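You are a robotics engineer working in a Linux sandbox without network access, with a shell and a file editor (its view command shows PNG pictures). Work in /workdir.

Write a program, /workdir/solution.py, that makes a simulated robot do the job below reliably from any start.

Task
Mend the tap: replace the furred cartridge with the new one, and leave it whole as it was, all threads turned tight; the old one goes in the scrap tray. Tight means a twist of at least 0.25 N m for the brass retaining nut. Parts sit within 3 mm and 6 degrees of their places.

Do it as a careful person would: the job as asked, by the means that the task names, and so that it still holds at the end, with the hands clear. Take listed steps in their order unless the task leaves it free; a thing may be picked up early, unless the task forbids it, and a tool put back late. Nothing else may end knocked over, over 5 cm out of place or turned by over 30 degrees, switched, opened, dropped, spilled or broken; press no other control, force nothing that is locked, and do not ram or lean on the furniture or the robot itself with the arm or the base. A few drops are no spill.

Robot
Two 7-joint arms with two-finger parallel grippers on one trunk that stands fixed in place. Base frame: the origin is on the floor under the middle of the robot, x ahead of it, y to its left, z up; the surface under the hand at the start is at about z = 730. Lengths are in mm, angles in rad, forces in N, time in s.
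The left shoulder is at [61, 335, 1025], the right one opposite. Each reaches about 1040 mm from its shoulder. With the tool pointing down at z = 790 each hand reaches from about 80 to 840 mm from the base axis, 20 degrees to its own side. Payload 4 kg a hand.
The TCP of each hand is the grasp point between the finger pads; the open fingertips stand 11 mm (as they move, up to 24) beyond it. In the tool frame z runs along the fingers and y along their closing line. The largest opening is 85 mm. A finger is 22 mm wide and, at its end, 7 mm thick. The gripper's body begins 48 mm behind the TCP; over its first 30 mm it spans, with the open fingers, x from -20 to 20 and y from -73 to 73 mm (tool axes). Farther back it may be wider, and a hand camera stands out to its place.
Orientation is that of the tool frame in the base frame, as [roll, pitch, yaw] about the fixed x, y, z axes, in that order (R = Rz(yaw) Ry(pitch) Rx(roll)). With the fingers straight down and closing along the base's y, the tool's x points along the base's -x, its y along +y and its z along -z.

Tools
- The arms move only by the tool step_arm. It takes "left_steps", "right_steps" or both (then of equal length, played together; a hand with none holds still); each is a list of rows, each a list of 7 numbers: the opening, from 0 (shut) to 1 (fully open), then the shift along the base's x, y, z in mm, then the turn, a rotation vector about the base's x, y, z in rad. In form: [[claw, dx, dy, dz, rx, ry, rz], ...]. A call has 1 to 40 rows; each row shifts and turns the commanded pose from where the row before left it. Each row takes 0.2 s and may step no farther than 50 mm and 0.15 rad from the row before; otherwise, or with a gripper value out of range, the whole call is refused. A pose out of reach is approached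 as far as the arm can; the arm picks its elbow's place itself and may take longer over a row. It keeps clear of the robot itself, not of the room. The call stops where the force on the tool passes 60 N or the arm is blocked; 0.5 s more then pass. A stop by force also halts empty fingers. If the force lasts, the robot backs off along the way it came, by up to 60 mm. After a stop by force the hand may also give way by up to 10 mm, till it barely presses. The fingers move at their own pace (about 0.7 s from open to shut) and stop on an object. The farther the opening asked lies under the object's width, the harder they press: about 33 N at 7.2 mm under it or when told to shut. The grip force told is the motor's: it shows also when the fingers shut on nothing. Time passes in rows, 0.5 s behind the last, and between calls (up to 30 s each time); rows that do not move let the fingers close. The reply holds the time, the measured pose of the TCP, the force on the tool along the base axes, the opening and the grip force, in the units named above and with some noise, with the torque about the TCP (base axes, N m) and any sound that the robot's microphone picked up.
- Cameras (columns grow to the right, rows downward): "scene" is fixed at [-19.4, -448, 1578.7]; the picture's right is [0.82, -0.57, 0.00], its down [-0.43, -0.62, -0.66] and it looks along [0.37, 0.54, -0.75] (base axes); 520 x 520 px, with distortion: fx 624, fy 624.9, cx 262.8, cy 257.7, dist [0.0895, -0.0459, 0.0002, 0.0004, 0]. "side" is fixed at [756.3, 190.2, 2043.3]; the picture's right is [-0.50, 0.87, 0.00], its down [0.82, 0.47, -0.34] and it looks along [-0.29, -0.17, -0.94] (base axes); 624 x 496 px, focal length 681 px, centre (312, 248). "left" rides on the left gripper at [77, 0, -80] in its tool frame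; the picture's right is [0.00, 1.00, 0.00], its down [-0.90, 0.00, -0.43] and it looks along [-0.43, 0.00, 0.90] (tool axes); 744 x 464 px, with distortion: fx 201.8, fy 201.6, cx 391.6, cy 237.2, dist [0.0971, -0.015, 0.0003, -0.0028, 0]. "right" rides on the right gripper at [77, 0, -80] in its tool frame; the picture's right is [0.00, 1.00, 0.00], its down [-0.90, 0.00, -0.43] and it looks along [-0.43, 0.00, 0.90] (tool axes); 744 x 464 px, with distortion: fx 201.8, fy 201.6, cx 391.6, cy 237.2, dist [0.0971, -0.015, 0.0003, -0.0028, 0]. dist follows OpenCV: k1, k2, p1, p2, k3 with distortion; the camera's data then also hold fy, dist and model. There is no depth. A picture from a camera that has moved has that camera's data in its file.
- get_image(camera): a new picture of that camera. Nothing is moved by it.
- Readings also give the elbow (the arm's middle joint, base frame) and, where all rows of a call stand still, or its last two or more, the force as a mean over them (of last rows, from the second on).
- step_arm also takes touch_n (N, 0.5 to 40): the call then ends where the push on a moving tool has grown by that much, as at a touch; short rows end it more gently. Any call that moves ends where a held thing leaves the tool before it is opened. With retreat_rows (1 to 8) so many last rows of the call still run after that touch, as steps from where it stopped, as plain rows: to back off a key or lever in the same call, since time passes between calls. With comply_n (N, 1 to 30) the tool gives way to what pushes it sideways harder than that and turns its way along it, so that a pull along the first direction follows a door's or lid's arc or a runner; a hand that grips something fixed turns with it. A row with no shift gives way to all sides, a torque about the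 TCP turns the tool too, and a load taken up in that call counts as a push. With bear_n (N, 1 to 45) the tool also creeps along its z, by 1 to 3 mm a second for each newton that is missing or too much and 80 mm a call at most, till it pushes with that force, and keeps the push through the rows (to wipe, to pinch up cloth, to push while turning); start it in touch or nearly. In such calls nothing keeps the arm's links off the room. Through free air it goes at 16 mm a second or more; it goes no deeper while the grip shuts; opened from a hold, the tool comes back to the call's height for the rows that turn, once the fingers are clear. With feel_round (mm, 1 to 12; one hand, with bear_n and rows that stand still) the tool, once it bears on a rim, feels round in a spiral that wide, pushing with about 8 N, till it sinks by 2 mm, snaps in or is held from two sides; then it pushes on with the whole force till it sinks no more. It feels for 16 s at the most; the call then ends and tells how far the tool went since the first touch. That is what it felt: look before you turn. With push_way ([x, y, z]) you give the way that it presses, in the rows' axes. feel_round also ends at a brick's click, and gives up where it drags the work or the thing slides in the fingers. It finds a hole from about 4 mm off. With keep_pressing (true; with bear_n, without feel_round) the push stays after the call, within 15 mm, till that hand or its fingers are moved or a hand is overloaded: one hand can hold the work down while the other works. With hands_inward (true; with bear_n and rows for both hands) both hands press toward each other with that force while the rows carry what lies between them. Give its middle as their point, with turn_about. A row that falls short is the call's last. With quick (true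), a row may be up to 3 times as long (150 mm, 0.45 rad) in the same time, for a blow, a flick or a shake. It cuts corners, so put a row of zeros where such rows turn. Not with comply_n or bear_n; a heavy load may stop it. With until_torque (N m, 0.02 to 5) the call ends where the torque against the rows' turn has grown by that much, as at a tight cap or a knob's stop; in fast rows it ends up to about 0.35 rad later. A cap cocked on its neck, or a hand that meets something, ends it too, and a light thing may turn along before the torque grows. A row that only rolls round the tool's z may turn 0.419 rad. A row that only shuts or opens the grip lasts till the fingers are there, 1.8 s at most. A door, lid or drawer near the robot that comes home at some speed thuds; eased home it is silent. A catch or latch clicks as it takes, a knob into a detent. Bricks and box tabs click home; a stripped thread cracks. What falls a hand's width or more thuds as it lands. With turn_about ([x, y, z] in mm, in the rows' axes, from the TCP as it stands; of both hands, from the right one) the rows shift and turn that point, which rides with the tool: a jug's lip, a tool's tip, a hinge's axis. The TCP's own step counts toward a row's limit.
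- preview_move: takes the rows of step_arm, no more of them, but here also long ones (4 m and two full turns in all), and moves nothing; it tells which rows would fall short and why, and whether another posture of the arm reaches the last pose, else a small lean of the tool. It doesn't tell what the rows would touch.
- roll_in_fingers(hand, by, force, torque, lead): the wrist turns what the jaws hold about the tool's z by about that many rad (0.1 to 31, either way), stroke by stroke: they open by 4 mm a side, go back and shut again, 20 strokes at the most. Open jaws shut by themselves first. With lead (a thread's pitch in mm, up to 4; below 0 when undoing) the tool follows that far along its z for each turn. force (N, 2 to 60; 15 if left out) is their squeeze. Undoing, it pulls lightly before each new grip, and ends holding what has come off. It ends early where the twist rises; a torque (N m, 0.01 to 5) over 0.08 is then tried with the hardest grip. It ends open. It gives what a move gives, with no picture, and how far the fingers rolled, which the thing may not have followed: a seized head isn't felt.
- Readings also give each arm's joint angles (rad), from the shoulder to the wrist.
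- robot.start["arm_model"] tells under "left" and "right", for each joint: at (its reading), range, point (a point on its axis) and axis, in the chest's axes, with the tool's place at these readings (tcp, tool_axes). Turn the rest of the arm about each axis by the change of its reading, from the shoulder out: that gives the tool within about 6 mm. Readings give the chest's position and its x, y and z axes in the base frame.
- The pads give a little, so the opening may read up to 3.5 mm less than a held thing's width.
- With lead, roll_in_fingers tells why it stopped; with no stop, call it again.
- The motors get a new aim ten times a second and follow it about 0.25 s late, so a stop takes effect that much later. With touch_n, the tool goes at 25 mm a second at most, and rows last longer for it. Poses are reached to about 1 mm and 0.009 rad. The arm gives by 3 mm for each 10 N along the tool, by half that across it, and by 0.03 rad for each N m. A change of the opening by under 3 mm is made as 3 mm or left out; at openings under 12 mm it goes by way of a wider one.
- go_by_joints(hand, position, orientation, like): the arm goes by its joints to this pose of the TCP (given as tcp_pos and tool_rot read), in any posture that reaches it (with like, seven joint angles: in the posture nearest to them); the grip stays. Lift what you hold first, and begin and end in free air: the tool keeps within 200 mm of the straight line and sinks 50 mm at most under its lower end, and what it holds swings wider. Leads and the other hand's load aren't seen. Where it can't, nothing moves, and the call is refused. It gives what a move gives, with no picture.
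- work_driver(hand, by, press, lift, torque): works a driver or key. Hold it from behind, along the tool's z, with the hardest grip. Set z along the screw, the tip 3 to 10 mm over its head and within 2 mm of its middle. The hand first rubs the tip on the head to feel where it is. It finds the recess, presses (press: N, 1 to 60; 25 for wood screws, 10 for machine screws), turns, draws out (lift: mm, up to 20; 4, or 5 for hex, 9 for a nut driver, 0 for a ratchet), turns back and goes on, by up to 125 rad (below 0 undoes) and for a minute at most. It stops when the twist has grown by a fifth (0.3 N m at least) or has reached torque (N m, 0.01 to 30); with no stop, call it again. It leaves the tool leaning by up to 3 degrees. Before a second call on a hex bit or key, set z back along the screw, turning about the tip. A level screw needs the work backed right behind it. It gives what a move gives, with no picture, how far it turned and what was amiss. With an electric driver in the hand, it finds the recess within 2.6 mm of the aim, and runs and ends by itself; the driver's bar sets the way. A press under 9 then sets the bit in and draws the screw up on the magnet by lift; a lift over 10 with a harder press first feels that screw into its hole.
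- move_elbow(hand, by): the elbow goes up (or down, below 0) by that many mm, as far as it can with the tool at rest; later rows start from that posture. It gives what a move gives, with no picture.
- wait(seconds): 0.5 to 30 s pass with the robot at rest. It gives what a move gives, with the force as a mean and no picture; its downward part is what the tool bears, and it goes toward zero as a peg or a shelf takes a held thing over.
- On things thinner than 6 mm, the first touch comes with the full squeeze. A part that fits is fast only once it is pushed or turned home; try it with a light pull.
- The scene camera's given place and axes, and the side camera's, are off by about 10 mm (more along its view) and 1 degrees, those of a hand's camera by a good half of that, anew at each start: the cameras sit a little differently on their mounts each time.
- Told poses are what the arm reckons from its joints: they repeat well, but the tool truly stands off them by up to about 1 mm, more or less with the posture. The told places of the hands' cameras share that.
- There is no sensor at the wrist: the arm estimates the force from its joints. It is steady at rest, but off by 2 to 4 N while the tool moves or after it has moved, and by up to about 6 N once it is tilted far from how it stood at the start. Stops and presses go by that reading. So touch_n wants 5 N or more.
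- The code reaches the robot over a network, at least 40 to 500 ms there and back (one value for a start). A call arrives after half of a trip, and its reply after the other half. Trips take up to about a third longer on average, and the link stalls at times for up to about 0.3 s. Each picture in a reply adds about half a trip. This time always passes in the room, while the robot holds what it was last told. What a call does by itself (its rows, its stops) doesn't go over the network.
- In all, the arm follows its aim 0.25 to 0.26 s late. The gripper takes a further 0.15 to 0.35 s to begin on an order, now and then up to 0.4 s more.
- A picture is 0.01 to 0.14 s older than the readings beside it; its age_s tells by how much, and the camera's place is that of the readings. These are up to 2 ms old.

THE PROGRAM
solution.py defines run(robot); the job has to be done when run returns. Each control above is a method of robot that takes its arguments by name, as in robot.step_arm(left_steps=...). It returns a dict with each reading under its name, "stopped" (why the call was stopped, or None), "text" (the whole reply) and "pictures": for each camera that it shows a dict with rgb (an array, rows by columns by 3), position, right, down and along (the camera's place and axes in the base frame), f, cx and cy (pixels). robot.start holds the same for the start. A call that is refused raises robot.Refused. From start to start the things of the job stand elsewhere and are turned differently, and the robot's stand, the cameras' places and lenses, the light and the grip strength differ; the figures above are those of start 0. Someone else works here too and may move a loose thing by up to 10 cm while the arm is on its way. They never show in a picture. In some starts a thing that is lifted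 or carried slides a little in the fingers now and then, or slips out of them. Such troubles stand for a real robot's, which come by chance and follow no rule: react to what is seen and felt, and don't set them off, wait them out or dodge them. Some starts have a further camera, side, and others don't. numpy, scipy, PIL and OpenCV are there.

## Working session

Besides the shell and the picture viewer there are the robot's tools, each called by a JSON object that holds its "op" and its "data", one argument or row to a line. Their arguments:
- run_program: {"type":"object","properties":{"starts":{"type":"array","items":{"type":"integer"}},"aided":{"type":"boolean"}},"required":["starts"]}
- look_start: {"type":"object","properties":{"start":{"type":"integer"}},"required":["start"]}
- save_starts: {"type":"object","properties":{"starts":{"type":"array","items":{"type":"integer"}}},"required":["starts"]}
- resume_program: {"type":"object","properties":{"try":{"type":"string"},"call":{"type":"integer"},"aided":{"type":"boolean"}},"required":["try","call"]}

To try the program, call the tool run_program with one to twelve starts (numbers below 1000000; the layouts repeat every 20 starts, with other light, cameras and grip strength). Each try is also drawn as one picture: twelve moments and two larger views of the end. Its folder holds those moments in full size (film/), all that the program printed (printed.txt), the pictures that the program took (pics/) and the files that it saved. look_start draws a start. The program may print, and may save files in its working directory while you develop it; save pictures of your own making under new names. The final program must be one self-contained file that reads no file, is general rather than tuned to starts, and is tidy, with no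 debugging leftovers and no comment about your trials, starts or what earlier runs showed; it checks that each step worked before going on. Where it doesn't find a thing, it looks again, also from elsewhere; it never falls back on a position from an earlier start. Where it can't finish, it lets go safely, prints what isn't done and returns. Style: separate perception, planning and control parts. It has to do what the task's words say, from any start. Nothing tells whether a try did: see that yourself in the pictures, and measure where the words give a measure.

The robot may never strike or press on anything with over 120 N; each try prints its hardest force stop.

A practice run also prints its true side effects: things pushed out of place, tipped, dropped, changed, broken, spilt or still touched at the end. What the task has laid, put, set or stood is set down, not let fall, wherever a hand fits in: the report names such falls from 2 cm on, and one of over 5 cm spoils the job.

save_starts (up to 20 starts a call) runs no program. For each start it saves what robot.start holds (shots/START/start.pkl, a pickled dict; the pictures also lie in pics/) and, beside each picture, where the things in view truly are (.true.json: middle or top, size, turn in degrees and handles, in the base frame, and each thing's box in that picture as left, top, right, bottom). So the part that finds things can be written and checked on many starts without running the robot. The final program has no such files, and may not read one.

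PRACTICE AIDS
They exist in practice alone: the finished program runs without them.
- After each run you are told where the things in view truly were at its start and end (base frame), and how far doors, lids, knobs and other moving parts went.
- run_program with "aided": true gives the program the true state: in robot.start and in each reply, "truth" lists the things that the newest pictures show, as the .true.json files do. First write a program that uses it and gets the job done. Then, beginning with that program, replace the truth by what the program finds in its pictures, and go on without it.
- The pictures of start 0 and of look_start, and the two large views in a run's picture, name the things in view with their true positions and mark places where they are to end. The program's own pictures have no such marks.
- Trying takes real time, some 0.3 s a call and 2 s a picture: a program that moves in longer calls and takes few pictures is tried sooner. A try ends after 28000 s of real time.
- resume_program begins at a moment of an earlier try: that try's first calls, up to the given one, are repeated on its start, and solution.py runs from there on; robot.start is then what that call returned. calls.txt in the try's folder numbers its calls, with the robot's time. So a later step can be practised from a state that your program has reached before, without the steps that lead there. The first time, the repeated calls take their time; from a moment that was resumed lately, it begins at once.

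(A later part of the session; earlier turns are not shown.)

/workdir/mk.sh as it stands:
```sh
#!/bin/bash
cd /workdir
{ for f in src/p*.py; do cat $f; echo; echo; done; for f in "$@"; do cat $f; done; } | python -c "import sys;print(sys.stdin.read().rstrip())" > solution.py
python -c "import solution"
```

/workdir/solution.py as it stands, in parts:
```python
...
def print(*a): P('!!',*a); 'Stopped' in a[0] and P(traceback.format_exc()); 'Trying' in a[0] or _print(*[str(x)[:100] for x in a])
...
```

```bash
cd /workdir && cat src/p7* src/p4*
```

```text
# ======================================================================================================================
# Control: one arm
# ======================================================================================================================

class Setback(Exception):
    """A step did not go as planned."""


class Arm:
    """One arm: its reach, its readings and its elementary moves."""

    UPPER, FORE, WRIST = 421.0, 314.0, 310.0

    def __init__(self, robot, hand):
        self.robot, self.hand = robot, hand
        self.side = 1 if hand == "left" else -1
        self.shoulder = np.array([60, 335 * self.side, 1025.0])
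        self.home = Pose([480, 335 * self.side, 1080], attitude(0))
        self.claw = OPEN
        self.read(robot.start)
        self.aim = self.pose

    def read(self, reply):
        self.pose = Pose(reply[self.hand + "_tcp_pos"],
                         Rotation.from_euler("xyz", reply[self.hand + "_tool_rot"]).as_matrix())
        self.opening = reply[self.hand + "_opening"]
        self.support = reply[self.hand + "_ft_force"][2]
        self.twist = reply[self.hand + "_wrist_torque"][2]
        self.stopped, self.heard = reply.get("stopped"), str(reply.get("heard"))
        self.joints = reply[self.hand + "_joint angles"]

    def body(self):
        return hand_body(self.opening).at(self.pose)

    def bearing(self, pos):
        return heading(pos - self.shoulder)

    def wound(self, pose):
        """How far the hand is turned from pointing its camera away from the shoulder."""
        return wrap(yaw_and_swing(pose.rot)[0] - self.bearing(pose.pos))

    def posture(self, pose):
        """At that pose with the elbow up: the span from shoulder to wrist, the forearm's roll, the wrist's bend."""
        way = pose.pos - self.WRIST * pose.rot[:, 2] - self.shoulder
        span = np.linalg.norm(way)
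        droop = np.arccos(np.clip((span ** 2 + self.FORE ** 2 - self.UPPER ** 2) / (2 * span * self.FORE), -1, 1))
        sideways = level(heading(way) + np.pi / 2)
        forearm = turn(sideways * droop) @ way / span
        along, across = forearm @ pose.rot[:, 2], sideways @ pose.rot[:, 2]
        under = np.linalg.det([sideways, forearm, pose.rot[:, 2]])
        return span, np.arctan2(abs(across), under), np.arccos(along)

    def reaches(self, pose):
        """Whether the pose leaves elbow and wrist well inside their ranges."""
        span, _, bend = self.posture(pose)
        return 290 < span < 705 and bend < 1.9 and abs(self.wound(pose)) < 2.3

    def strain(self, pose):
        """How far the wrist is out of the range in which it can't flip over."""
        roll = self.posture(pose)[1]
        return max(0, roll - 1.35, roll + abs(self.wound(pose)) - 2.35)

    def sweep(self, start, end, pace=45.0, rate=0.14):
        """Poses in steps of at most `pace` mm and `rate` rad from start to end, without winding the wrist up."""
        (yaw, swing), (yaw2, swing2) = [(self.bearing(pose.pos) + self.wound(pose), yaw_and_swing(pose.rot)[1])
                                        for pose in (start, end)]
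        angle = abs(yaw2 - yaw) + np.linalg.norm(swing2 - swing)
        count = int(max(np.linalg.norm(end.pos - start.pos) / pace, angle / rate)) + 1
        return [Pose(start.pos + share * (end.pos - start.pos),
                     attitude(yaw + share * (yaw2 - yaw), swing + share * (swing2 - swing)))
                for share in np.arange(1, count + 1) / count]

    def path(self, poses, *steps):
        return [pose for start, end in zip([self.aim, *poses], poses) for pose in self.sweep(start, end, *steps)]

    def rows(self, poses):
        return {self.hand + "_steps": [
            [self.claw / OPEN, *map(float, new.pos - old.pos), *map(float, turn_between(old.rot, new.rot))]
            for old, new in zip([self.aim, *poses], poses)]}

    def can_pass(self, poses):
        """Asks the robot whether the arm can go through these poses."""
        return "fall short" not in self.robot.preview_move(**self.rows(self.path(poses, 400, 0.5)))["text"]

    def step(self, poses, **limits):
        """Play these poses as rows. Tells whether they were played to the end."""
        for begin in range(0, len(poses), 40):
            batch = poses[begin:begin + 40]
            self.read(self.robot.step_arm(**self.rows(batch), **limits))
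            miss = self.pose.pos - batch[-1].pos
            arrived = not self.stopped and np.linalg.norm(miss) < 2
            self.aim = Pose(batch[-1].pos + 0.4 * miss, self.pose.rot) if arrived else self.pose
            if self.stopped:
                return False
        return True

    def move(self, *poses, pace=45.0, **limits):
        return self.step(self.path(poses, pace), **limits)

    def travel(self, *poses, **limits):
        """Move through free air."""
        if not self.move(*poses, **limits) or np.linalg.norm(self.pose.pos - poses[-1].pos) > 8:
            raise Setback(f"the {self.hand} hand did not arrive ({self.stopped})")

    def rise(self, height, **limits):
        return self.move(self.aim.raised(height), **limits)

    def climb(self):
        """Rise a little; where the arm is in its own way, turn the hand meanwhile. Tells whether that could be done."""
        above = self.aim.pos + UP * HOVER
        for rot in [turn(UP * angle) @ self.aim.rot for angle in (0, 0.6, -0.6)] + [attitude(self.bearing(above))]:
            if self.can_pass([Pose(above, rot)]):
                return self.move(Pose(above, rot), pace=20) and np.linalg.norm(self.pose.pos - above) < HOVER / 2
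        return False

    def feel(self, pose, force=7):
        """Go slowly toward a pose. Tells whether something was touched on the way."""
        return not self.move(pose, pace=3.5, touch_n=force)

    def centre(self, pose):
        """Come within a fraction of a millimetre of standing over that pose."""
        for _ in range(2):
            if np.linalg.norm((self.pose.pos - pose.pos)[:2]) > 0.5:
                self.move(Pose([*pose.pos[:2], self.aim.pos[2]], pose.rot))

    def roll(self, angle, pitch=0.0, **limits):
        """Turn about the tool's z, anticlockwise as seen from above, following a thread of that pitch."""
        count, rise = int(abs(angle) / 0.4) + 1, pitch * angle / (2 * np.pi)
        return self.step([Pose(self.aim.pos + UP * rise * share, self.aim.rot @ turn(-UP * angle * share))
                          for share in np.arange(1, count + 1) / count], **limits)

    def grip(self, opening):
        self.claw = min(opening, OPEN)
        self.step([self.aim])

    def holds(self, width):
        return self.claw == 0 and -5 < self.opening - width < 3

    def go_home(self):
        """By the joints, into the posture that has the elbow up and the wrist unwound."""
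        self.read(self.robot.go_by_joints(hand=self.hand, position=self.home.pos.tolist(),
                                          orientation=[np.pi, 0.0, 0.0], like=[0.0, 0.4, 0.0, 1.5, 0.0, 1.25, 0.0]))
        self.aim = self.pose

    def is_home(self):
        return np.linalg.norm(self.pose.pos - self.home.pos) < 10 and not self.is_cramped()

    def is_cramped(self):
        """Whether the wrist is flipped over or about to be, which robs it of its range."""
        return abs(self.joints[4]) > 1.3 or self.joints[5] < 0.3
# ======================================================================================================================
# Perception: the things of the job
# ======================================================================================================================

UPRIGHT, LYING, UPSIDE_DOWN = (0, 0), (np.pi / 2, 0), (np.pi, 0)


@dataclass(eq=False)
class Thing:
    """What is known beforehand of a thing. Its frame stands on its foot, z along its axis."""
    name: str
    shape: Body
    colour: str
    symmetry: int = 0           # how often a full turn about z shows it the same; 0 for a round thing
    tilts: tuple = (UPRIGHT,)   # roll and pitch at which it may come to rest
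    seat: float = 0.0           # the height of its foot in the whole tap
    grips: tuple = ()           # where to take it, standing and lying: height above its foot, width
    proud: float = 0.0          # how far it stands above its seat until it is pressed or screwed home

    def height(self):
        return self.shape.points[:, 2].max()

    def rests(self):
        """A choice of the ways it may be turned at rest."""
        for tilt in self.tilts:
            span = 2 * np.pi / self.symmetry if self.symmetry else 2 * np.pi if tilt == LYING else 0.1
            yield from (Rotation.from_euler("xyz", [*tilt, yaw]).as_matrix() for yaw in np.arange(0, span, np.pi / 6))


def ring(name, colour, inner, outer, height, seat):
    shape = Lathe((inner, 0, colour), (outer, 0, colour), (outer, height, colour), (inner, height, colour))
    return Thing(name, Body(shape), colour, 0, (UPRIGHT, LYING), seat, ((height / 2, 2 * outer),))


def cartridge(name, body, neck, spindle):
    shape = Lathe((0, 0, body), (14.2, 0, body), (17.5, 3, neck), (17.5, 9.5, body), (17.5, 36.4, body),
                  (16.5, 37.2, body), (11, 37.2, neck), (11, 59.8, neck), (9.6, 61, neck), (4.8, 61, spindle),
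                  (4.8, 78.2, spindle), (3.8, 79, spindle), (0, 79, None))
    return Thing(name, Body(shape), body, 0, (UPRIGHT, LYING), 72, ((49.5, 22), (20, 35)))


ANY_WAY = (UPRIGHT, LYING, UPSIDE_DOWN)
LEVER = Thing("lever", Body(
    Lathe((5, 0, "grey"), (18.5, 0, "grey"), (18.5, 19.5, "grey"), (16, 23.5, "grey"), (0, 23.5, None),
          (0, 14, None), (5, 14, None)),
    Body(Block((-82, -15), (-9, 9), (-3, 3), "grey")).at(Pose(UP * 14.8, turn([0, 0.1, 0])))),
    "grey", 1, (UPRIGHT, (np.pi / 2, -0.12), (-np.pi / 2, -0.12), (np.pi, 0.03)), 138, ((11, 38),), 1.5)
LEVER_HANDLE = (-42, 17, 18)    # where to take its handle: along it, height above its foot, width
DOME = Thing("dome cover", Body(
    Lathe((26.5, 0, None), (29.1, 0, "grey"), (29.1, 34, "grey"), (24.3, 41.7, "grey"), (12.1, 44.1, None),
          (13.1, 42.1, "grey"), (22.8, 38.5, "grey"), (26.5, 31, "grey"))), "grey", 0, ANY_WAY, 92, ((20, 58),), 1.7)
NUT = Thing("retaining nut", Body(
    Lathe((22.5, 0, "brass"), (25, 0, "brass"), (25, 24.5, "brass"), (11.75, 24.5, None),
          (11.75, 21.3, "brass"), (22.5, 21.3, "brass"))), "brass", 0, ANY_WAY, 96, ((13, 50),), 4.6)
LIMITER = ring("limiter ring", "red", 11.9, 15.4, 9, 121)
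PRESSURE_RING = ring("pressure ring", "black", 12.1, 17.35, 7.5, 109)
OLD = cartridge("furred cartridge", "olive", "olive", "olive")
NEW = cartridge("new cartridge", "blue", "grey", "brass")
RINGS = (LIMITER, PRESSURE_RING)
COVERS = (LEVER, DOME, LIMITER, NUT, PRESSURE_RING)     # from the top down

SLAB = Block((-74.5, 74.5), (-74.5, 74.5), (0, 20), "speckled")
COLUMN = Lathe((0, 20, None), (31.5, 20, None), (31.5, 23, None), (28, 23, None), (28, 92, "grey"), (21.5, 92, None),
               (21.5, 105, "brass"), (18.3, 105, None), (18.3, 72, None), (0, 72, None))
SPOUT = Block((-107, -25), (-13, 13), (68, 82), "grey")
TAP = Thing("tap", Body(SLAB, COLUMN, SPOUT), "speckled", 1)
TRAY = Thing("scrap tray", Body(
    Block((-62, 62), (-51.5, 51.5), (0, 4), "grey"),
    *[Block((62 * side, 64.5 * side), (-54, 54), (0, 28)) for side in (-1, 1)],
    *[Block((-64.5, 64.5), (51.5 * side, 54 * side), (0, 28)) for side in (-1, 1)]), "grey", 2)
BOARD = Thing("spares board", Body(Block((-49.5, 49.5), (-49.5, 49.5), (0, 8), "board")), "board", 4)
```

```bash
cd /workdir && cat t44.py && ls runs/047_start160 && grep -n -v '^\* follow\|^\* held' runs/047_start160/out.txt | sed -n '/newL\|new cart/,$p' | tail -150 | cut -c1-220 | head -110
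```

```text
import pickle,sys,glob,time,os
from solution import *
import solution
class Replay:
    class Refused(Exception): pass
    def __init__(s,L): s.L=L; s.start=L[0][1]; s.i=0
    def __getattr__(s,n):
        def f(**k): s.i+=1; return s.L[s.i][1]
        return f
def surveyed(d):
    f='/workdir/view/scene_'+d.split('/')[-1]+'.pkl'
    if os.path.exists(f): st,bare,top,tall,poses=pickle.load(open(f,'rb'))
    else:
        L=pickle.load(open(d+'/log.pkl','rb')); job=Job(Replay(L)); job.survey(); S=job.scene
        st={k:v for k,v in L[0][1].items() if k!='pictures'}
        st,bare,top,tall,poses=x=st,S.bare,S.top,S.tall,{t.name:(b.pose.pos,b.pose.rot) for t,b in S.bodies.items()}
        pickle.dump(x,open(f,'wb'))
    job=Job(Replay([(0,st)])); S=job.scene; S.bare,S.top,S.tall=bare,top,tall
    for t in(TAP,TRAY,BOARD,NEW):
        if t.name in poses: S.note(t,Pose(*poses[t.name]))
    return job
def dry(job,part,goal):
    S=job.scene; out=[]
    for _ in range(4):
        t=time.process_time(); m=next(job.planner(part).plans(job.arms,goal),None); t=time.process_time()-t
        if not m: return out+['NONE']
        pl=m.place(m.pick.inverse()@S.bodies[part].pose)
        out.append('%s%s y%.1f>%d,%d y%.1f%s%s'%(part.name[:3],m.arm.hand[0].upper(),yaw_and_swing(m.pick.rot)[0],*m.put.pose.pos[:2],yaw_and_swing(pl.rot)[0],' S%.1f/%.1f'%(m.arm.strain(m.pick),m.arm.strain(pl)) if m.arm.strain(m.pick)+m.arm.strain(pl)>0 else '',' %.0fs'%t if t>2 else '')) 
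        S.forget(part); S.note(part,(m.sequel or m).put.pose)
        if m.final:
            if goal is TAP: S.mounted.append(part); out[-1]=out[-1].split('>')[0]
            return out
if __name__=='__main__':
  for d in sorted(glob.glob('runs/038*'))[3:12]+sorted(glob.glob('runs/040*'))[1:]:
    job=surveyed(d); out=[]
    for p,g in [*[(p,None) for p in COVERS],(OLD,TRAY),*[(p,TAP) for p in(NEW,*COVERS[::-1])]]: out+=dry(job,p,g)
    print(d[-3:],np.round(job.scene.bodies[TAP].pose.pos[:2]),' | '.join(out).replace(' y0.0','').replace(' y-0.0',''),flush=True)
calls.txt
film
film.png
log.pkl
out.txt
pics
printed.txt
solution.py
531:  #464 preview right hand would fall short: row 8, 9, 10, 11, 12, 13, 14, 15, 16, 17, 18, 19 (row 8: the arm would meet the other arm; short by 41.0 mm and 0.209 rad; no clear posture reaches the last pose from here
532:  #465 preview right hand would fall short: row 8, 9, 10, 11, 12, 13, 14, 15, 16, 17, 18, 19 (row 8: the arm would meet the other arm; short by 41.0 mm and 0.209 rad; no clear posture reaches the last pose from here
533:  #466 preview right hand would fall short: row 2, 3, 4, 5, 6, 7, 8, 9, 10, 11, 12, 13 (row 2: the arm would meet the other arm; short by 43.0 mm and 0.035 rad; no clear posture reaches the last pose from here; it d
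534:  #467 preview right hand would fall short: row 2, 3, 4 (row 2: the arm would meet the other arm; short by 43.0 mm and 0.035 rad; another posture of the arm reaches the last pose)
535:  #468 preview right hand would fall short: row 2, 3, 4, 5 (row 2: the arm would meet the other arm; short by 49.0 mm and 0.07 rad; another posture of the arm reaches the last pose)
536:  #469 preview right hand would fall short: row 2, 3, 4, 5, 6, 7, 8, 9, 10, 11, 12, 13 (row 2: the arm would meet the other arm; short by 49.0 mm and 0.07 rad; no clear posture reaches the last pose from here; it do
537:  #470 preview right hand would fall short: row 2, 3, 4, 5 (row 2: the arm would meet the other arm; short by 53.0 mm and 0.07 rad; another posture of the arm reaches the last pose)
538:  #471 preview right hand would fall short: row 2, 3, 4, 5, 6, 7, 8, 9, 10, 11, 12, 13 (row 2: the arm would meet the other arm; short by 53.0 mm and 0.07 rad; no clear posture reaches the last pose from here; it do
539:  #472 preview right hand would fall short: row 8, 9, 10, 11, 12, 13, 14, 15, 16, 17, 18, 19 (row 8: the arm would meet the other arm; short by 43.0 mm and 0.209 rad; no clear posture reaches the last pose from here
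540:  #473 preview right hand would fall short: row 8, 9, 10, 11, 12, 13, 14, 15, 16, 17, 18, 19 (row 8: the arm would meet the other arm; short by 43.0 mm and 0.209 rad; no clear posture reaches the last pose from here
541:  #474 preview right hand would fall short: row 8, 9, 10, 11, 12, 13, 14, 15, 16, 17, 18, 19 (row 8: the arm would meet the other arm; short by 38.0 mm and 0.192 rad; no clear posture reaches the last pose from here
542:  #475 preview right hand would fall short: row 8, 9, 10, 11, 12, 13, 14, 15, 16, 17, 18, 19 (row 8: the arm would meet the other arm; short by 38.0 mm and 0.192 rad; no clear posture reaches the last pose from here
543:* plan new cartridge left [339. 303. 761.] [-0.   0.   0.3] -> [355. 303. 747.] 90 False   2.7s
544:  #477 t606 advance/approach/travel l [337.6, 302.7, 815.3] F [-1.3, 0.0, -0.7] Tz 0.0 op 55.2   
545:  #478 pic64 advance/approach/look/picture
547:* plan new cartridge left [339. 303. 761.] [-0.  -0.   0.3] -> [355. 303. 747.] 90 False   0.8s
548:  #480 t608 advance/take l [338.6, 302.7, 811.1] F [-1.1, -0.5, -0.9] Tz -0.08 op 55.2   
549:  #481 t610 advance/take l [338.6, 302.9, 768.5] F [-1.6, -0.2, -0.1] Tz -0.04 op 55.2   
550:  #482 t611 advance/take l [339.1, 302.4, 761.3] F [-1.7, -0.5, -0.4] Tz 0.06 op 55.2   
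551:  #483 t612 advance/take l [339.2, 302.4, 761.4] F [-1.7, -0.7, 0.1] Tz 0.04 op 55.2   
552:  #484 t612 advance/take l [339.3, 302.5, 761.4] F [-1.1, -0.6, -0.6] Tz 0.07 op 55.2   
553:  #485 t614 advance/take l [339.3, 302.5, 761.4] F [-1.0, -1.0, -0.7] Tz 0.06 op 34.3   
554:  #486 pic65 advance/take/look/picture
555:* gripped new cartridge True m0.50(e0.50 w0.44 c0.81 s0.99) err [-0.1 -0.6  0.1] tilt 90/90 moved [ 0.6 -0.7  0. ]
556:  #487 t616 advance/take l [339.0, 303.0, 776.5] F [-0.6, 0.5, -2.0] Tz -0.05 op 34.3   
557:  #488 t617 advance/set_down/travel l [339.7, 303.2, 793.4] F [-1.1, -0.1, -1.9] Tz -0.08 op 34.3   
558:  #489 pic66 advance/set_down/look/picture
560:  #490 t618 advance/set_down l [339.2, 303.7, 787.3] F [-1.7, 0.7, -1.3] Tz 0.06 op 34.3   
561:  #491 t621 advance/set_down l [339.9, 303.3, 761.4] F [-0.6, -0.3, -0.6] Tz -0.05 op 34.3 ): the force on the tool changed by as muc  
562:  #492 t622 advance/set_down/open_hand l [339.9, 303.3, 761.4] F [-0.6, -0.1, -1.2] Tz -0.06 op 55.2   
563:  #493 t623 advance/set_down/open_hand l [339.7, 303.8, 816.2] F [-1.7, -0.1, -1.0] Tz 0.07 op 55.2   
564:  #494 pic67 advance/look/picture
566:  #495 t629 advance/approach/choose/send_home l [480.0, 334.6, 1080.3] F [-2.0, -0.6, -0.7] Tz -0.08 op 55.2   
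567:  #496 t629 advance/approach/choose/send_home l [479.9, 334.6, 1080.4] F [-2.2, -0.5, -0.6] Tz -0.07 op 55.2   
568:  #497 preview right hand would fall short: row 2, 3, 4, 5 (row 2: the arm would meet the other arm; short by 51.0 mm and 0.07 rad; another posture of the arm reaches the last pose)
569:  #498 preview right hand would fall short: row 2, 3, 4, 5, 6, 7, 8, 9, 10, 11, 12, 13 (row 2: the arm would meet the other arm; short by 51.0 mm and 0.07 rad; no clear posture reaches the last pose from here; it do
570:  #499 preview right hand would fall short: row 8, 9, 10, 11, 12, 13, 14, 15, 16, 17, 18, 19 (row 8: the arm would meet the other arm; short by 41.0 mm and 0.209 rad; no clear posture reaches the last pose from here
571:  #500 preview right hand would fall short: row 8, 9, 10, 11, 12, 13, 14, 15, 16, 17, 18, 19 (row 8: the arm would meet the other arm; short by 41.0 mm and 0.209 rad; no clear posture reaches the last pose from here
572:  #501 preview right hand would fall short: row 2, 3, 4, 5, 6, 7, 8, 9, 10, 11, 12, 13 (row 2: the arm would meet the other arm; short by 43.0 mm and 0.035 rad; no clear posture reaches the last pose from here; it d
573:  #502 preview right hand would fall short: row 2, 3, 4 (row 2: the arm would meet the other arm; short by 43.0 mm and 0.035 rad; another posture of the arm reaches the last pose)
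574:  #503 preview right hand would fall short: row 2, 3, 4, 5 (row 2: the arm would meet the other arm; short by 49.0 mm and 0.07 rad; another posture of the arm reaches the last pose)
575:  #504 preview right hand would fall short: row 2, 3, 4, 5, 6, 7, 8, 9, 10, 11, 12, 13 (row 2: the arm would meet the other arm; short by 49.0 mm and 0.07 rad; no clear posture reaches the last pose from here; it do
576:  #505 preview right hand would fall short: row 2, 3, 4, 5 (row 2: the arm would meet the other arm; short by 53.0 mm and 0.07 rad; another posture of the arm reaches the last pose)
577:  #506 preview right hand would fall short: row 2, 3, 4, 5, 6, 7, 8, 9, 10, 11, 12, 13 (row 2: the arm would meet the other arm; short by 53.0 mm and 0.07 rad; no clear posture reaches the last pose from here; it do
578:  #507 preview right hand would fall short: row 8, 9, 10, 11, 12, 13, 14, 15, 16, 17, 18, 19 (row 8: the arm would meet the other arm; short by 43.0 mm and 0.209 rad; no clear posture reaches the last pose from here
579:  #508 preview right hand would fall short: row 8, 9, 10, 11, 12, 13, 14, 15, 16, 17, 18, 19 (row 8: the arm would meet the other arm; short by 43.0 mm and 0.209 rad; no clear posture reaches the last pose from here
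580:  #509 preview right hand would fall short: row 8, 9, 10, 11, 12, 13, 14, 15, 16, 17, 18, 19 (row 8: the arm would meet the other arm; short by 40.0 mm and 0.192 rad; no clear posture reaches the last pose from here
581:  #510 preview right hand would fall short: row 8, 9, 10, 11, 12, 13, 14, 15, 16, 17, 18, 19 (row 8: the arm would meet the other arm; short by 40.0 mm and 0.192 rad; no clear posture reaches the last pose from here
582:* plan new cartridge left [340. 303. 761.] [-0.  -0.   0.3] -> [355. 303. 747.] 90 False   3.0s
583:  #512 t637 advance/approach/travel l [340.0, 303.7, 814.9] F [-1.0, 0.4, -0.7] Tz -0.04 op 55.2   
584:  #513 pic68 advance/approach/look/picture
586:* plan new cartridge left [340. 303. 761.] [ 0.  -0.   0.3] -> [355. 303. 747.] 90 False   0.9s
587:  #515 t639 advance/take l [339.3, 303.2, 811.4] F [0.0, -0.6, 0.0] Tz -0.12 op 55.2   
588:  #516 t642 advance/take l [339.6, 303.3, 768.7] F [-0.5, 0.3, -0.1] Tz 0.02 op 55.2   
589:  #517 t642 advance/take l [339.8, 303.3, 760.9] F [-0.7, 0.1, -0.8] Tz 0.24 op 55.2   
590:  #518 t644 advance/take l [339.9, 303.4, 760.9] F [-0.7, 0.0, -0.6] Tz 0.23 op 34.3   
591:  #519 pic69 advance/take/look/picture
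592:* gripped new cartridge True m0.51(e0.51 w0.46 c0.80 s1.00) err [-0.1 -0.7  0.1] tilt 90/90 moved [0.9 0.1 0. ]
593:  #520 t646 advance/take l [340.0, 303.0, 775.7] F [-1.7, -0.1, -1.0] Tz -0.02 op 34.3   
594:  #521 t648 advance/set_down/travel l [338.7, 303.9, 793.1] F [-1.2, 0.8, -1.9] Tz 0.03 op 34.3   
595:  #522 pic70 advance/set_down/look/picture
597:  #523 t649 advance/set_down l [338.2, 302.9, 786.5] F [-1.1, 0.3, -2.1] Tz -0.08 op 34.3   
598:  #524 t651 advance/set_down l [339.6, 302.9, 760.9] F [-1.4, -0.3, 0.5] Tz 0.01 op 34.3 ): the force on the tool changed by as muc  
599:  #525 t653 advance/set_down/open_hand l [339.6, 302.9, 760.9] F [-1.7, -0.2, 0.3] Tz 0.02 op 55.2   
600:  #526 t654 advance/set_down/open_hand l [339.5, 303.0, 815.7] F [-0.5, -0.5, -0.4] Tz 0.0 op 55.2   
601:  #527 pic71 advance/look/picture
603:  #528 t659 advance/approach/choose/send_home l [479.4, 335.3, 1080.4] F [-1.4, -0.8, -0.6] Tz 0.01 op 55.2   
604:  #529 t660 advance/approach/choose/send_home l [480.2, 334.7, 1080.4] F [-1.5, -1.0, 0.1] Tz -0.05 op 55.2   
605:  #530 preview right hand would fall short: row 2, 3, 4, 5 (row 2: the arm would meet the other arm; short by 52.0 mm and 0.07 rad; another posture of the arm reaches the last pose)
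606:  #531 preview right hand would fall short: row 2, 3, 4, 5, 6, 7, 8, 9, 10, 11, 12, 13 (row 2: the arm would meet the other arm; short by 52.0 mm and 0.07 rad; no clear posture reaches the last pose from here; it do
607:  #532 preview right hand would fall short: row 8, 9, 10, 11, 12, 13, 14, 15, 16, 17, 18, 19 (row 8: the arm would meet the other arm; short by 41.0 mm and 0.209 rad; no clear posture reaches the last pose from here
608:  #533 preview right hand would fall short: row 8, 9, 10, 11, 12, 13, 14, 15, 16, 17, 18, 19 (row 8: the arm would meet the other arm; short by 41.0 mm and 0.209 rad; no clear posture reaches the last pose from here
609:  #534 preview right hand would fall short: row 2, 3, 4, 5, 6, 7, 8, 9, 10, 11, 12, 13 (row 2: the arm would meet the other arm; short by 43.0 mm and 0.035 rad; no clear posture reaches the last pose from here; it d
610:  #535 preview right hand would fall short: row 2, 3, 4 (row 2: the arm would meet the other arm; short by 43.0 mm and 0.035 rad; another posture of the arm reaches the last pose)
611:  #536 preview right hand would fall short: row 2, 3, 4, 5 (row 2: the arm would meet the other arm; short by 49.0 mm and 0.07 rad; another posture of the arm reaches the last pose)
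612:  #537 preview right hand would fall short: row 2, 3, 4, 5, 6, 7, 8, 9, 10, 11, 12, 13 (row 2: the arm would meet the other arm; short by 49.0 mm and 0.07 rad; no clear posture reaches the last pose from here; it do
613:  #538 preview right hand would fall short: row 2, 3, 4, 5 (row 2: the arm would meet the other arm; short by 52.0 mm and 0.07 rad; another posture of the arm reaches the last pose)
614:  #539 preview right hand would fall short: row 2, 3, 4, 5, 6, 7, 8, 9, 10, 11, 12, 13 (row 2: the arm would meet the other arm; short by 52.0 mm and 0.07 rad; no clear posture reaches the last pose from here; it do
615:  #540 preview right hand would fall short: row 8, 9, 10, 11, 12, 13, 14, 15, 16, 17, 18, 19 (row 8: the arm would meet the other arm; short by 43.0 mm and 0.209 rad; no clear posture reaches the last pose from here
616:  #541 preview right hand would fall short: row 8, 9, 10, 11, 12, 13, 14, 15, 16, 17, 18, 19 (row 8: the arm would meet the other arm; short by 43.0 mm and 0.209 rad; no clear posture reaches the last pose from here
617:  #542 preview right hand would fall short: row 8, 9, 10, 11, 12, 13, 14, 15, 16, 17, 18, 19 (row 8: the arm would meet the other arm; short by 38.0 mm and 0.192 rad; no clear posture reaches the last pose from here
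618:  #543 preview right hand would fall short: row 8, 9, 10, 11, 12, 13, 14, 15, 16, 17, 18, 19 (row 8: the arm would meet the other arm; short by 38.0 mm and 0.192 rad; no clear posture reaches the last pose from here
619:* plan new cartridge left [340. 303. 761.] [-0.   0.   0.3] -> [355. 303. 747.] 90 False   2.9s
620:  #545 t668 advance/approach/travel l [339.9, 303.7, 815.5] F [-1.6, -0.6, -0.8] Tz -0.08 op 55.2   
621:  #546 pic72 advance/approach/look/picture
623:* plan new cartridge left [340. 303. 761.] [ 0.  -0.   0.3] -> [355. 303. 747.] 90 False   0.9s
624:  #548 t670 advance/take l [339.2, 304.0, 811.3] F [-1.6, -0.9, -0.4] Tz -0.1 op 55.2   
625:  #549 t672 advance/take l [339.7, 303.8, 768.8] F [-1.4, -0.6, 0.4] Tz 0.0 op 55.2   
626:  #550 t673 advance/take l [339.6, 303.8, 760.9] F [-1.2, 0.1, -0.3] Tz -0.08 op 55.2   
627:  #551 t674 advance/take l [339.7, 303.8, 761.0] F [-1.5, 0.4, -0.7] Tz 0.02 op 55.2   
628:  #552 t675 advance/take l [339.6, 303.8, 761.0] F [-1.0, -0.6, -0.3] Tz 0.03 op 55.2   
629:  #553 t676 advance/take l [339.6, 303.9, 761.1] F [-0.9, -0.5, -0.5] Tz 0.04 op 34.3   
630:  #554 pic73 advance/take/look/picture
631:* gripped new cartridge True m0.51(e0.51 w0.42 c0.82 s0.95) err [-0.8 -0.2  0.1] tilt 90/90 moved [0.1 0.6 0. ]
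632:  #555 t678 advance/take l [339.5, 303.2, 776.0] F [-1.2, 0.1, -0.8] Tz 0.03 op 34.3   
633:  #556 t680 advance/set_down/travel l [339.2, 302.7, 792.9] F [-0.5, -0.6, -2.5] Tz -0.04 op 34.3   
634:  #557 pic74 advance/set_down/look/picture
636:  #558 t681 advance/set_down l [339.5, 302.9, 786.7] F [-2.5, -0.5, -0.7] Tz 0.12 op 34.3   
637:  #559 t684 advance/set_down l [339.7, 302.5, 761.1] F [-1.7, 0.1, -0.4] Tz -0.08 op 34.3 ): the force on the tool changed by as muc  
638:  #560 t685 advance/set_down/open_hand l [339.7, 302.5, 761.0] F [-1.9, 0.1, -0.7] Tz -0.08 op 55.2   
639:  #561 t686 advance/set_down/open_hand l [339.6, 302.9, 816.1] F [-1.9, 0.6, -2.4] Tz -0.1 op 55.2   
640:  #562 pic75 advance/look/picture
642:  #563 t691 advance/approach/choose/send_home l [480.0, 335.5, 1079.7] F [-1.9, 0.2, -0.4] Tz 0.01 op 55.2   
643:  #564 t692 advance/approach/choose/send_home l [480.4, 335.2, 1079.9] F [-0.8, -0.2, -0.1] Tz -0.03 op 55.2   
644:  #565 preview right hand would fall short: row 2, 3, 4, 5 (row 2: the arm would meet the other arm; short by 51.0 mm and 0.07 rad; another posture of the arm reaches the last pose)
645:  #566 preview right hand would fall short: row 2, 3, 4, 5, 6, 7, 8, 9, 10, 11, 12, 13 (row 2: the arm would meet the other arm; short by 51.0 mm and 0.07 rad; no clear posture reaches the last pose from here; it do
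646:  #567 preview right hand would fall short: row 8, 9, 10, 11, 12, 13, 14, 15, 16, 17, 18, 19 (row 8: the arm would meet the other arm; short by 40.0 mm and 0.192 rad; no clear posture reaches the last pose from here
647:  #568 preview right hand would fall short: row 8, 9, 10, 11, 12, 13, 14, 15, 16, 17, 18, 19 (row 8: the arm would meet the other arm; short by 40.0 mm and 0.192 rad; no clear posture reaches the last pose from here
648:  #569 preview right hand would fall short: row 2, 3, 4, 5, 6, 7, 8, 9, 10, 11, 12, 13 (row 2: the arm would meet the other arm; short by 42.0 mm and 0.035 rad; no clear posture reaches the last pose from here; it d
649:  #570 preview right hand would fall short: row 2, 3, 4 (row 2: the arm would meet the other arm; short by 42.0 mm and 0.035 rad; another posture of the arm reaches the last pose)
```

```bash
cd /workdir && cat spy.py res.py mkcfg.py
```

```text
import pickle,time,traceback,sys
LOG=[]; T={}; OUT=[]
TN={LEVER:'chrome tap lever',DOME:'chrome dome cover',LIMITER:'red limiter ring',NUT:'brass retaining nut',PRESSURE_RING:'black pressure ring',OLD:'furred cartridge',NEW:'new cartridge',TAP:'mixer tap body',TRAY:'scrap tray',BOARD:'spares board'}
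def P(*a): OUT.append(' '.join(str(x) for x in a))
def where():
    f=sys._getframe(2); n=[]
    while f:
        if f.f_code.co_qualname.startswith('Job.') and '<' not in f.f_code.co_qualname: n.append(f.f_code.co_name)
        f=f.f_back
    return '/'.join(n[::-1][1:] or n)
class Spy:
    def __init__(s,robot): s.r=robot; s.start=robot.start; s.Refused=robot.Refused; s.last=robot.start; s.n=0; s.note(robot.start,'start')
    def note(s,r,tag):
        for t in r.get('truth') or []:
            if 'centre' in t: T[t['name']]=t
        LOG.append((tag,{k:v for k,v in r.items() if k!='text'}))
    def __getattr__(s,n):
        def f(**kw):
            s.n+=1; tag=where()
            r=dict(HOOK(s,n,kw,tag) or getattr(s.r,n)(**kw))
            if n=='get_image': r['reading']={k:v for k,v in s.last.items() if k!='pictures'}; s.note(r,'pic '+tag); P('  #%d pic%d'%(s.n,sum(t.startswith('pic') for t,_ in LOG)-1),tag)
            elif n=='preview_move':
                if 'fall short' in r['text']: P('  #%d preview'%s.n,r['text'][:200])
            else:
                s.last=r; s.note(r,tag); h=kw.get('hand') or ('left' if 'left_steps' in kw else 'right')
                P('  #%d t%.0f'%(s.n,r['time_s']),tag,h[0],r[h+'_tcp_pos'],'F',r[h+'_ft_force'],'Tz',r[h+'_wrist_torque'][2],'op',r[h+'_opening'],(r['stopped'] or '')[28:70],r.get('heard') or '','REACH' if 'out of reach' in r['text'] else '')
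            return r
        return f
def HOOK(s,n,kw,tag): pass
def terr(thing,body):
    t=T.get(TN[thing]); p=thing.shape.points
    return '' if not t else 'err %s tilt %.0f/%s'%(np.round(body.pose.outward((p.min(0)+p.max(0))/2)-t['centre'],1),np.degrees(body.tilt()),t['tilt'])
def wrapm(cls,name,after):
    old=getattr(cls,name)
    def new(self,*a,**k):
        t=time.process_time(); r=old(self,*a,**k); after(self,r,time.process_time()-t,*a); return r
    setattr(cls,name,new)
LAST=[None]
_fit=fit
def fit(*a,**k): m=_fit(*a,**k); LAST.append(m); del LAST[:-9]; return m
ms=lambda m:'m%.2f(e%.2f w%.2f c%.2f s%.2f)'%(m.merit,m.edges,m.worst,m.colours,m.share)
wrapm(Scene,'follow',lambda s,r,t,th,v:P('* follow',th.name,r,ms(LAST[-2] if th is TAP else LAST[-1]),terr(th,s.bodies[th]),'%.0fs'%t))
wrapm(Scene,'search',lambda s,r,t,th,*a:P('* search',th.name,[ms(m)+' '+str(np.round(m.body.middle())) for m in r[:1]],terr(th,r[0].body) if r else '','%.0fs'%t))
wrapm(Scene,'examine',lambda s,r,t,th,*a:P('* examine',th.name,r,LAST[-1] and ms(LAST[-1]),terr(th,s.bodies[th]) if r else ''))
wrapm(Scene,'held',lambda s,r,t,th,b,v,h:P('* held',th.name,ms(LAST[-8]),'->',ms(r),'moved',np.round(r.body.middle()-b.middle(),1),'%.1fdeg'%np.degrees(np.linalg.norm(turn_between(b.pose.rot,r.body.pose.rot))),terr(th,r.body)))
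wrapm(Scene,'is_seated',lambda s,r,t,th,v:P('* seated',th.name,r,ms(LAST[-1]),np.round(LAST[-1].body.pose.pos-s.seat(th).pos,1),T.get(TN[th],{}).get('foot_top_z')))
wrapm(Job,'choose',lambda s,r,t,th,*a:P('* plan',th.name,r[0].arm.hand,np.round(r[0].pick.pos),np.round(np.r_[yaw_and_swing(r[0].pick.rot)][:3],2),'->',np.round(r[0].put.pose.pos),'%.0f'%np.degrees(r[0].put.tilt()),r[0].final,'drag'*(not r[0].width),'handover'*bool(r[0].sequel),'%.1fs'%t))
wrapm(Scene,'refine',lambda s,r,t,th,b,*a:sys._getframe(2).f_code.co_name=='take' and P('* gripped',th.name,'True',ms(r),terr(th,r.body),'moved',np.round(r.body.middle()-b.middle(),1)))
_print=print
def print(*a): P('!!',*a); 'Stopped' in a[0] and P(traceback.format_exc()); 'Trying' in a[0] or _print(*[str(x)[:100] for x in a])
_run=run
def run(robot):
    try: _run(Spy(robot))
    except Exception: P(traceback.format_exc()); _print(traceback.format_exc()[-300:])
    P('cpu',time.process_time())
    pickle.dump(LOG,open('log.pkl','wb')); open('out.txt','w').write('\n'.join(OUT))

def _run(robot):
    job=Job(robot); job.scene.mounted=MOUNTED; job.survey(); NEW in MOUNTED and job.scene.note(TAP,job.scene.bodies[TAP].pose)
    for p,xyz in PARKED: job.scene.note(p,Pose(np.array(xyz)+[31*(p is LEVER),0,0]))
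    for p,xy in LOOSE: job.missing[p]=np.array([*xy,740.])
    try:
        for s in STEPS: job.bring(*s)
        print('done')
    except (Lost,Setback) as e: print(f'Stopped {e}')
import pickle,sys,re
run,call=sys.argv[1],int(sys.argv[2])
L=pickle.load(open(f'runs/{run}/log.pkl','rb'))
t=float(open(f'runs/{run}/calls.txt').read().split('\n')[call-1].split()[1])
T={}
for tag,r in L:
    if r.get('time_s',0)>t+8: break
    for x in r.get('truth') or []:
        if 'centre' in x: T[x['name']]=x
for k,v in T.items(): print(k,v['centre'],v['tilt'])
```

```bash
cd /workdir && cat > t46.py <<'E'
import glob,re,numpy as np
from solution import *
R=[]
for f in glob.glob('runs/04[07]*/out.txt')+glob.glob('runs/038*/out.txt'):
    n=0
    for l in open(f):
        if 'meet the other' in l: n+=1
        m=re.match(r'\* plan (.*?) (left|right) \[(.*?)\] \[(.*?)\] -> \[(.*?)\]',l)
        if m:
            s=1 if m[2]=='left' else -1; p=np.array(m[3].split(),float); a=np.array(m[4].split(),float); q=np.array(m[5].split(),float)
            R.append((min(s*p[1],s*q[1]),f[5:17],m[1],m[2],p,a,q))
    if n: print(f,n)
R.sort(key=lambda r:r[0])
seen=set()
for r in R:
    if (r[1],r[2]) in seen: continue
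    seen.add((r[1],r[2])); print(*r)
    if len(seen)>22: break
E
./mk.sh && python t46.py; head -c 0 /dev/null; python t44.py | cut -c1-60
```

```text
runs/047_start160/out.txt 168
runs/047_start156/out.txt 5
runs/047_start157/out.txt 1
runs/038_start136/out.txt 8
runs/038_start140/out.txt 20
-337.0 038_start140 new cartridge right [429. 337. 756.] [ 0.    0.   -0.87] [ 498. -138.  730.]
-276.0 047_start156 new cartridge right [320. 179. 758.] [ 2.76 -0.25 -0.61] [441. 276. 730.]
-246.0 047_start157 dome cover right [574.  80. 850.] [-0.   -0.   -0.66] [561. 246. 730.]
-240.0 047_start162 dome cover left [525. -70. 850.] [ 0.    0.   -0.66] [ 465. -240.  730.]
-234.0 047_start155 dome cover left [525. -69. 850.] [-0.01 -0.01 -0.66] [ 546. -234.  730.]
-232.0 040_start147 furred cartridge left [482.  82. 867.] [ 0.  0. -0.] [ 389. -232.  734.]
-228.0 047_start165 dome cover left [525. -70. 850.] [ 0.    0.   -0.66] [ 414. -228.  730.]
-210.0 047_start161 dome cover left [574. -70. 850.] [ 0.01  0.01 -0.66] [ 453. -210.  730.]
-204.0 047_start163 dome cover right [574. -19. 850.] [ 0.01  0.   -0.66] [645. 204. 730.]
-199.0 047_start156 dome cover left [ 295. -199.  761.] [ 0. -0. -0.] [430. -69. 822.]
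-192.0 047_start159 pressure ring right [481. -19. 864.] [ 0.  0. -0.] [441. 192. 730.]
-189.0 047_start160 dome cover left [424. -19. 850.] [-0.   -0.   -0.66] [ 543. -189.  730.]
-186.0 047_start159 dome cover left [475. -20. 850.] [ 0.    0.   -0.66] [ 495. -186.  730.]
-186.0 047_start166 dome cover left [424. -20. 850.] [ 0.    0.   -0.66] [ 417. -186.  730.]
-183.0 038_start136 new cartridge right [314. 183. 757.] [-0.4  -0.25 -0.61] [ 282. -129.  730.]
-177.0 047_start158 dome cover right [574. -17. 850.] [-0.01 -0.01 -0.66] [681. 177. 730.]
-147.0 047_start156 lever right [422. -69. 895.] [-0.03 -0.02 -0.66] [617. 147. 730.]
-144.0 038_start139 dome cover right [475. -19. 850.] [-0.    0.   -0.66] [501. 144. 730.]
-141.0 040_start146 pressure ring right [430. -21. 864.] [ 0.  0. -0.] [516. 141. 730.]
-141.0 047_start166 pressure ring right [432. -20. 864.] [ 0.  0. -0.] [519. 141. 730.]
-132.0 040_start152 dome cover left [624.  29. 850.] [-0.    0.   -0.66] [ 525. -132.  730.]
-130.0 038_start132 dome cover left [ 522. -130.  761.] [ 0. -0. -0.] [631.  31. 822.]
-123.0 038_start143 dome cover right [573. -20. 850.] [-0.    0.   -0.66] [594. 123. 730.]
135 [530. -70.] levR>599,87 y-0.5 S0.0/0.0 | domL>546,-234 |
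136 [432. -71.] levR>335,78 y-0.5 S0.0/0.0 | domL>291,-195 |
137 [580.  80.] levL>604,-84 | domR>594,246 | limL>507,219 |
138 [581. -20.] levR>592,117 | domR>684,174 | limR>582,-159 
139 [481. -19.] levR>490,120 | domL>495,-183 | limR>408,-156
140 [431. -21.] levR>316,105 | domL>546,-189 | limR>339,-153
141 [581. -71.] levR>625,66 | domL>453,-210 | limR>582,-210 
142 [531. -71.] levR>605,-275 y-1.0 S0.0/0.0 | domL>471,-243
143 [580. -21.] levR>589,117 | domR>645,201 | limR>579,-159 
144 [632. -69.] levR>632,-275 y-1.0 | domR>477,21 y-0.5 S0.0
145 [531. -71.] levR>404,75 y-0.5 S0.0/0.0 | domL>402,-210 |
146 [431. -20.] levR>442,117 | domL>405,-183 | limR>492,-159
147 [481.  81.] levR>490,219 | domR>594,258 | limL>495,-57 |
148 [529.  80.] levL>653,-212 y-0.5 S0.0/0.0 | domR>387,174 
149 [ 530. -121.] levL>541,-258 | domL>372,-219 | limR>531,1
150 [581. -21.] levR>589,117 | domR>681,168 | limR>582,-159 
151 [481. -21.] levR>385,141 | domL>495,-186 | limR>342,-87 
152 [630.  30.] levL>689,203 y0.5 | domL>525,-132 | limL>552
153 [ 481. -121.] levL>490,-258 | domL>495,45 y0.5 | limR>58
154 [ 483. -121.] levL>493,-258 | domL>324,-216 | limR>489,1
```

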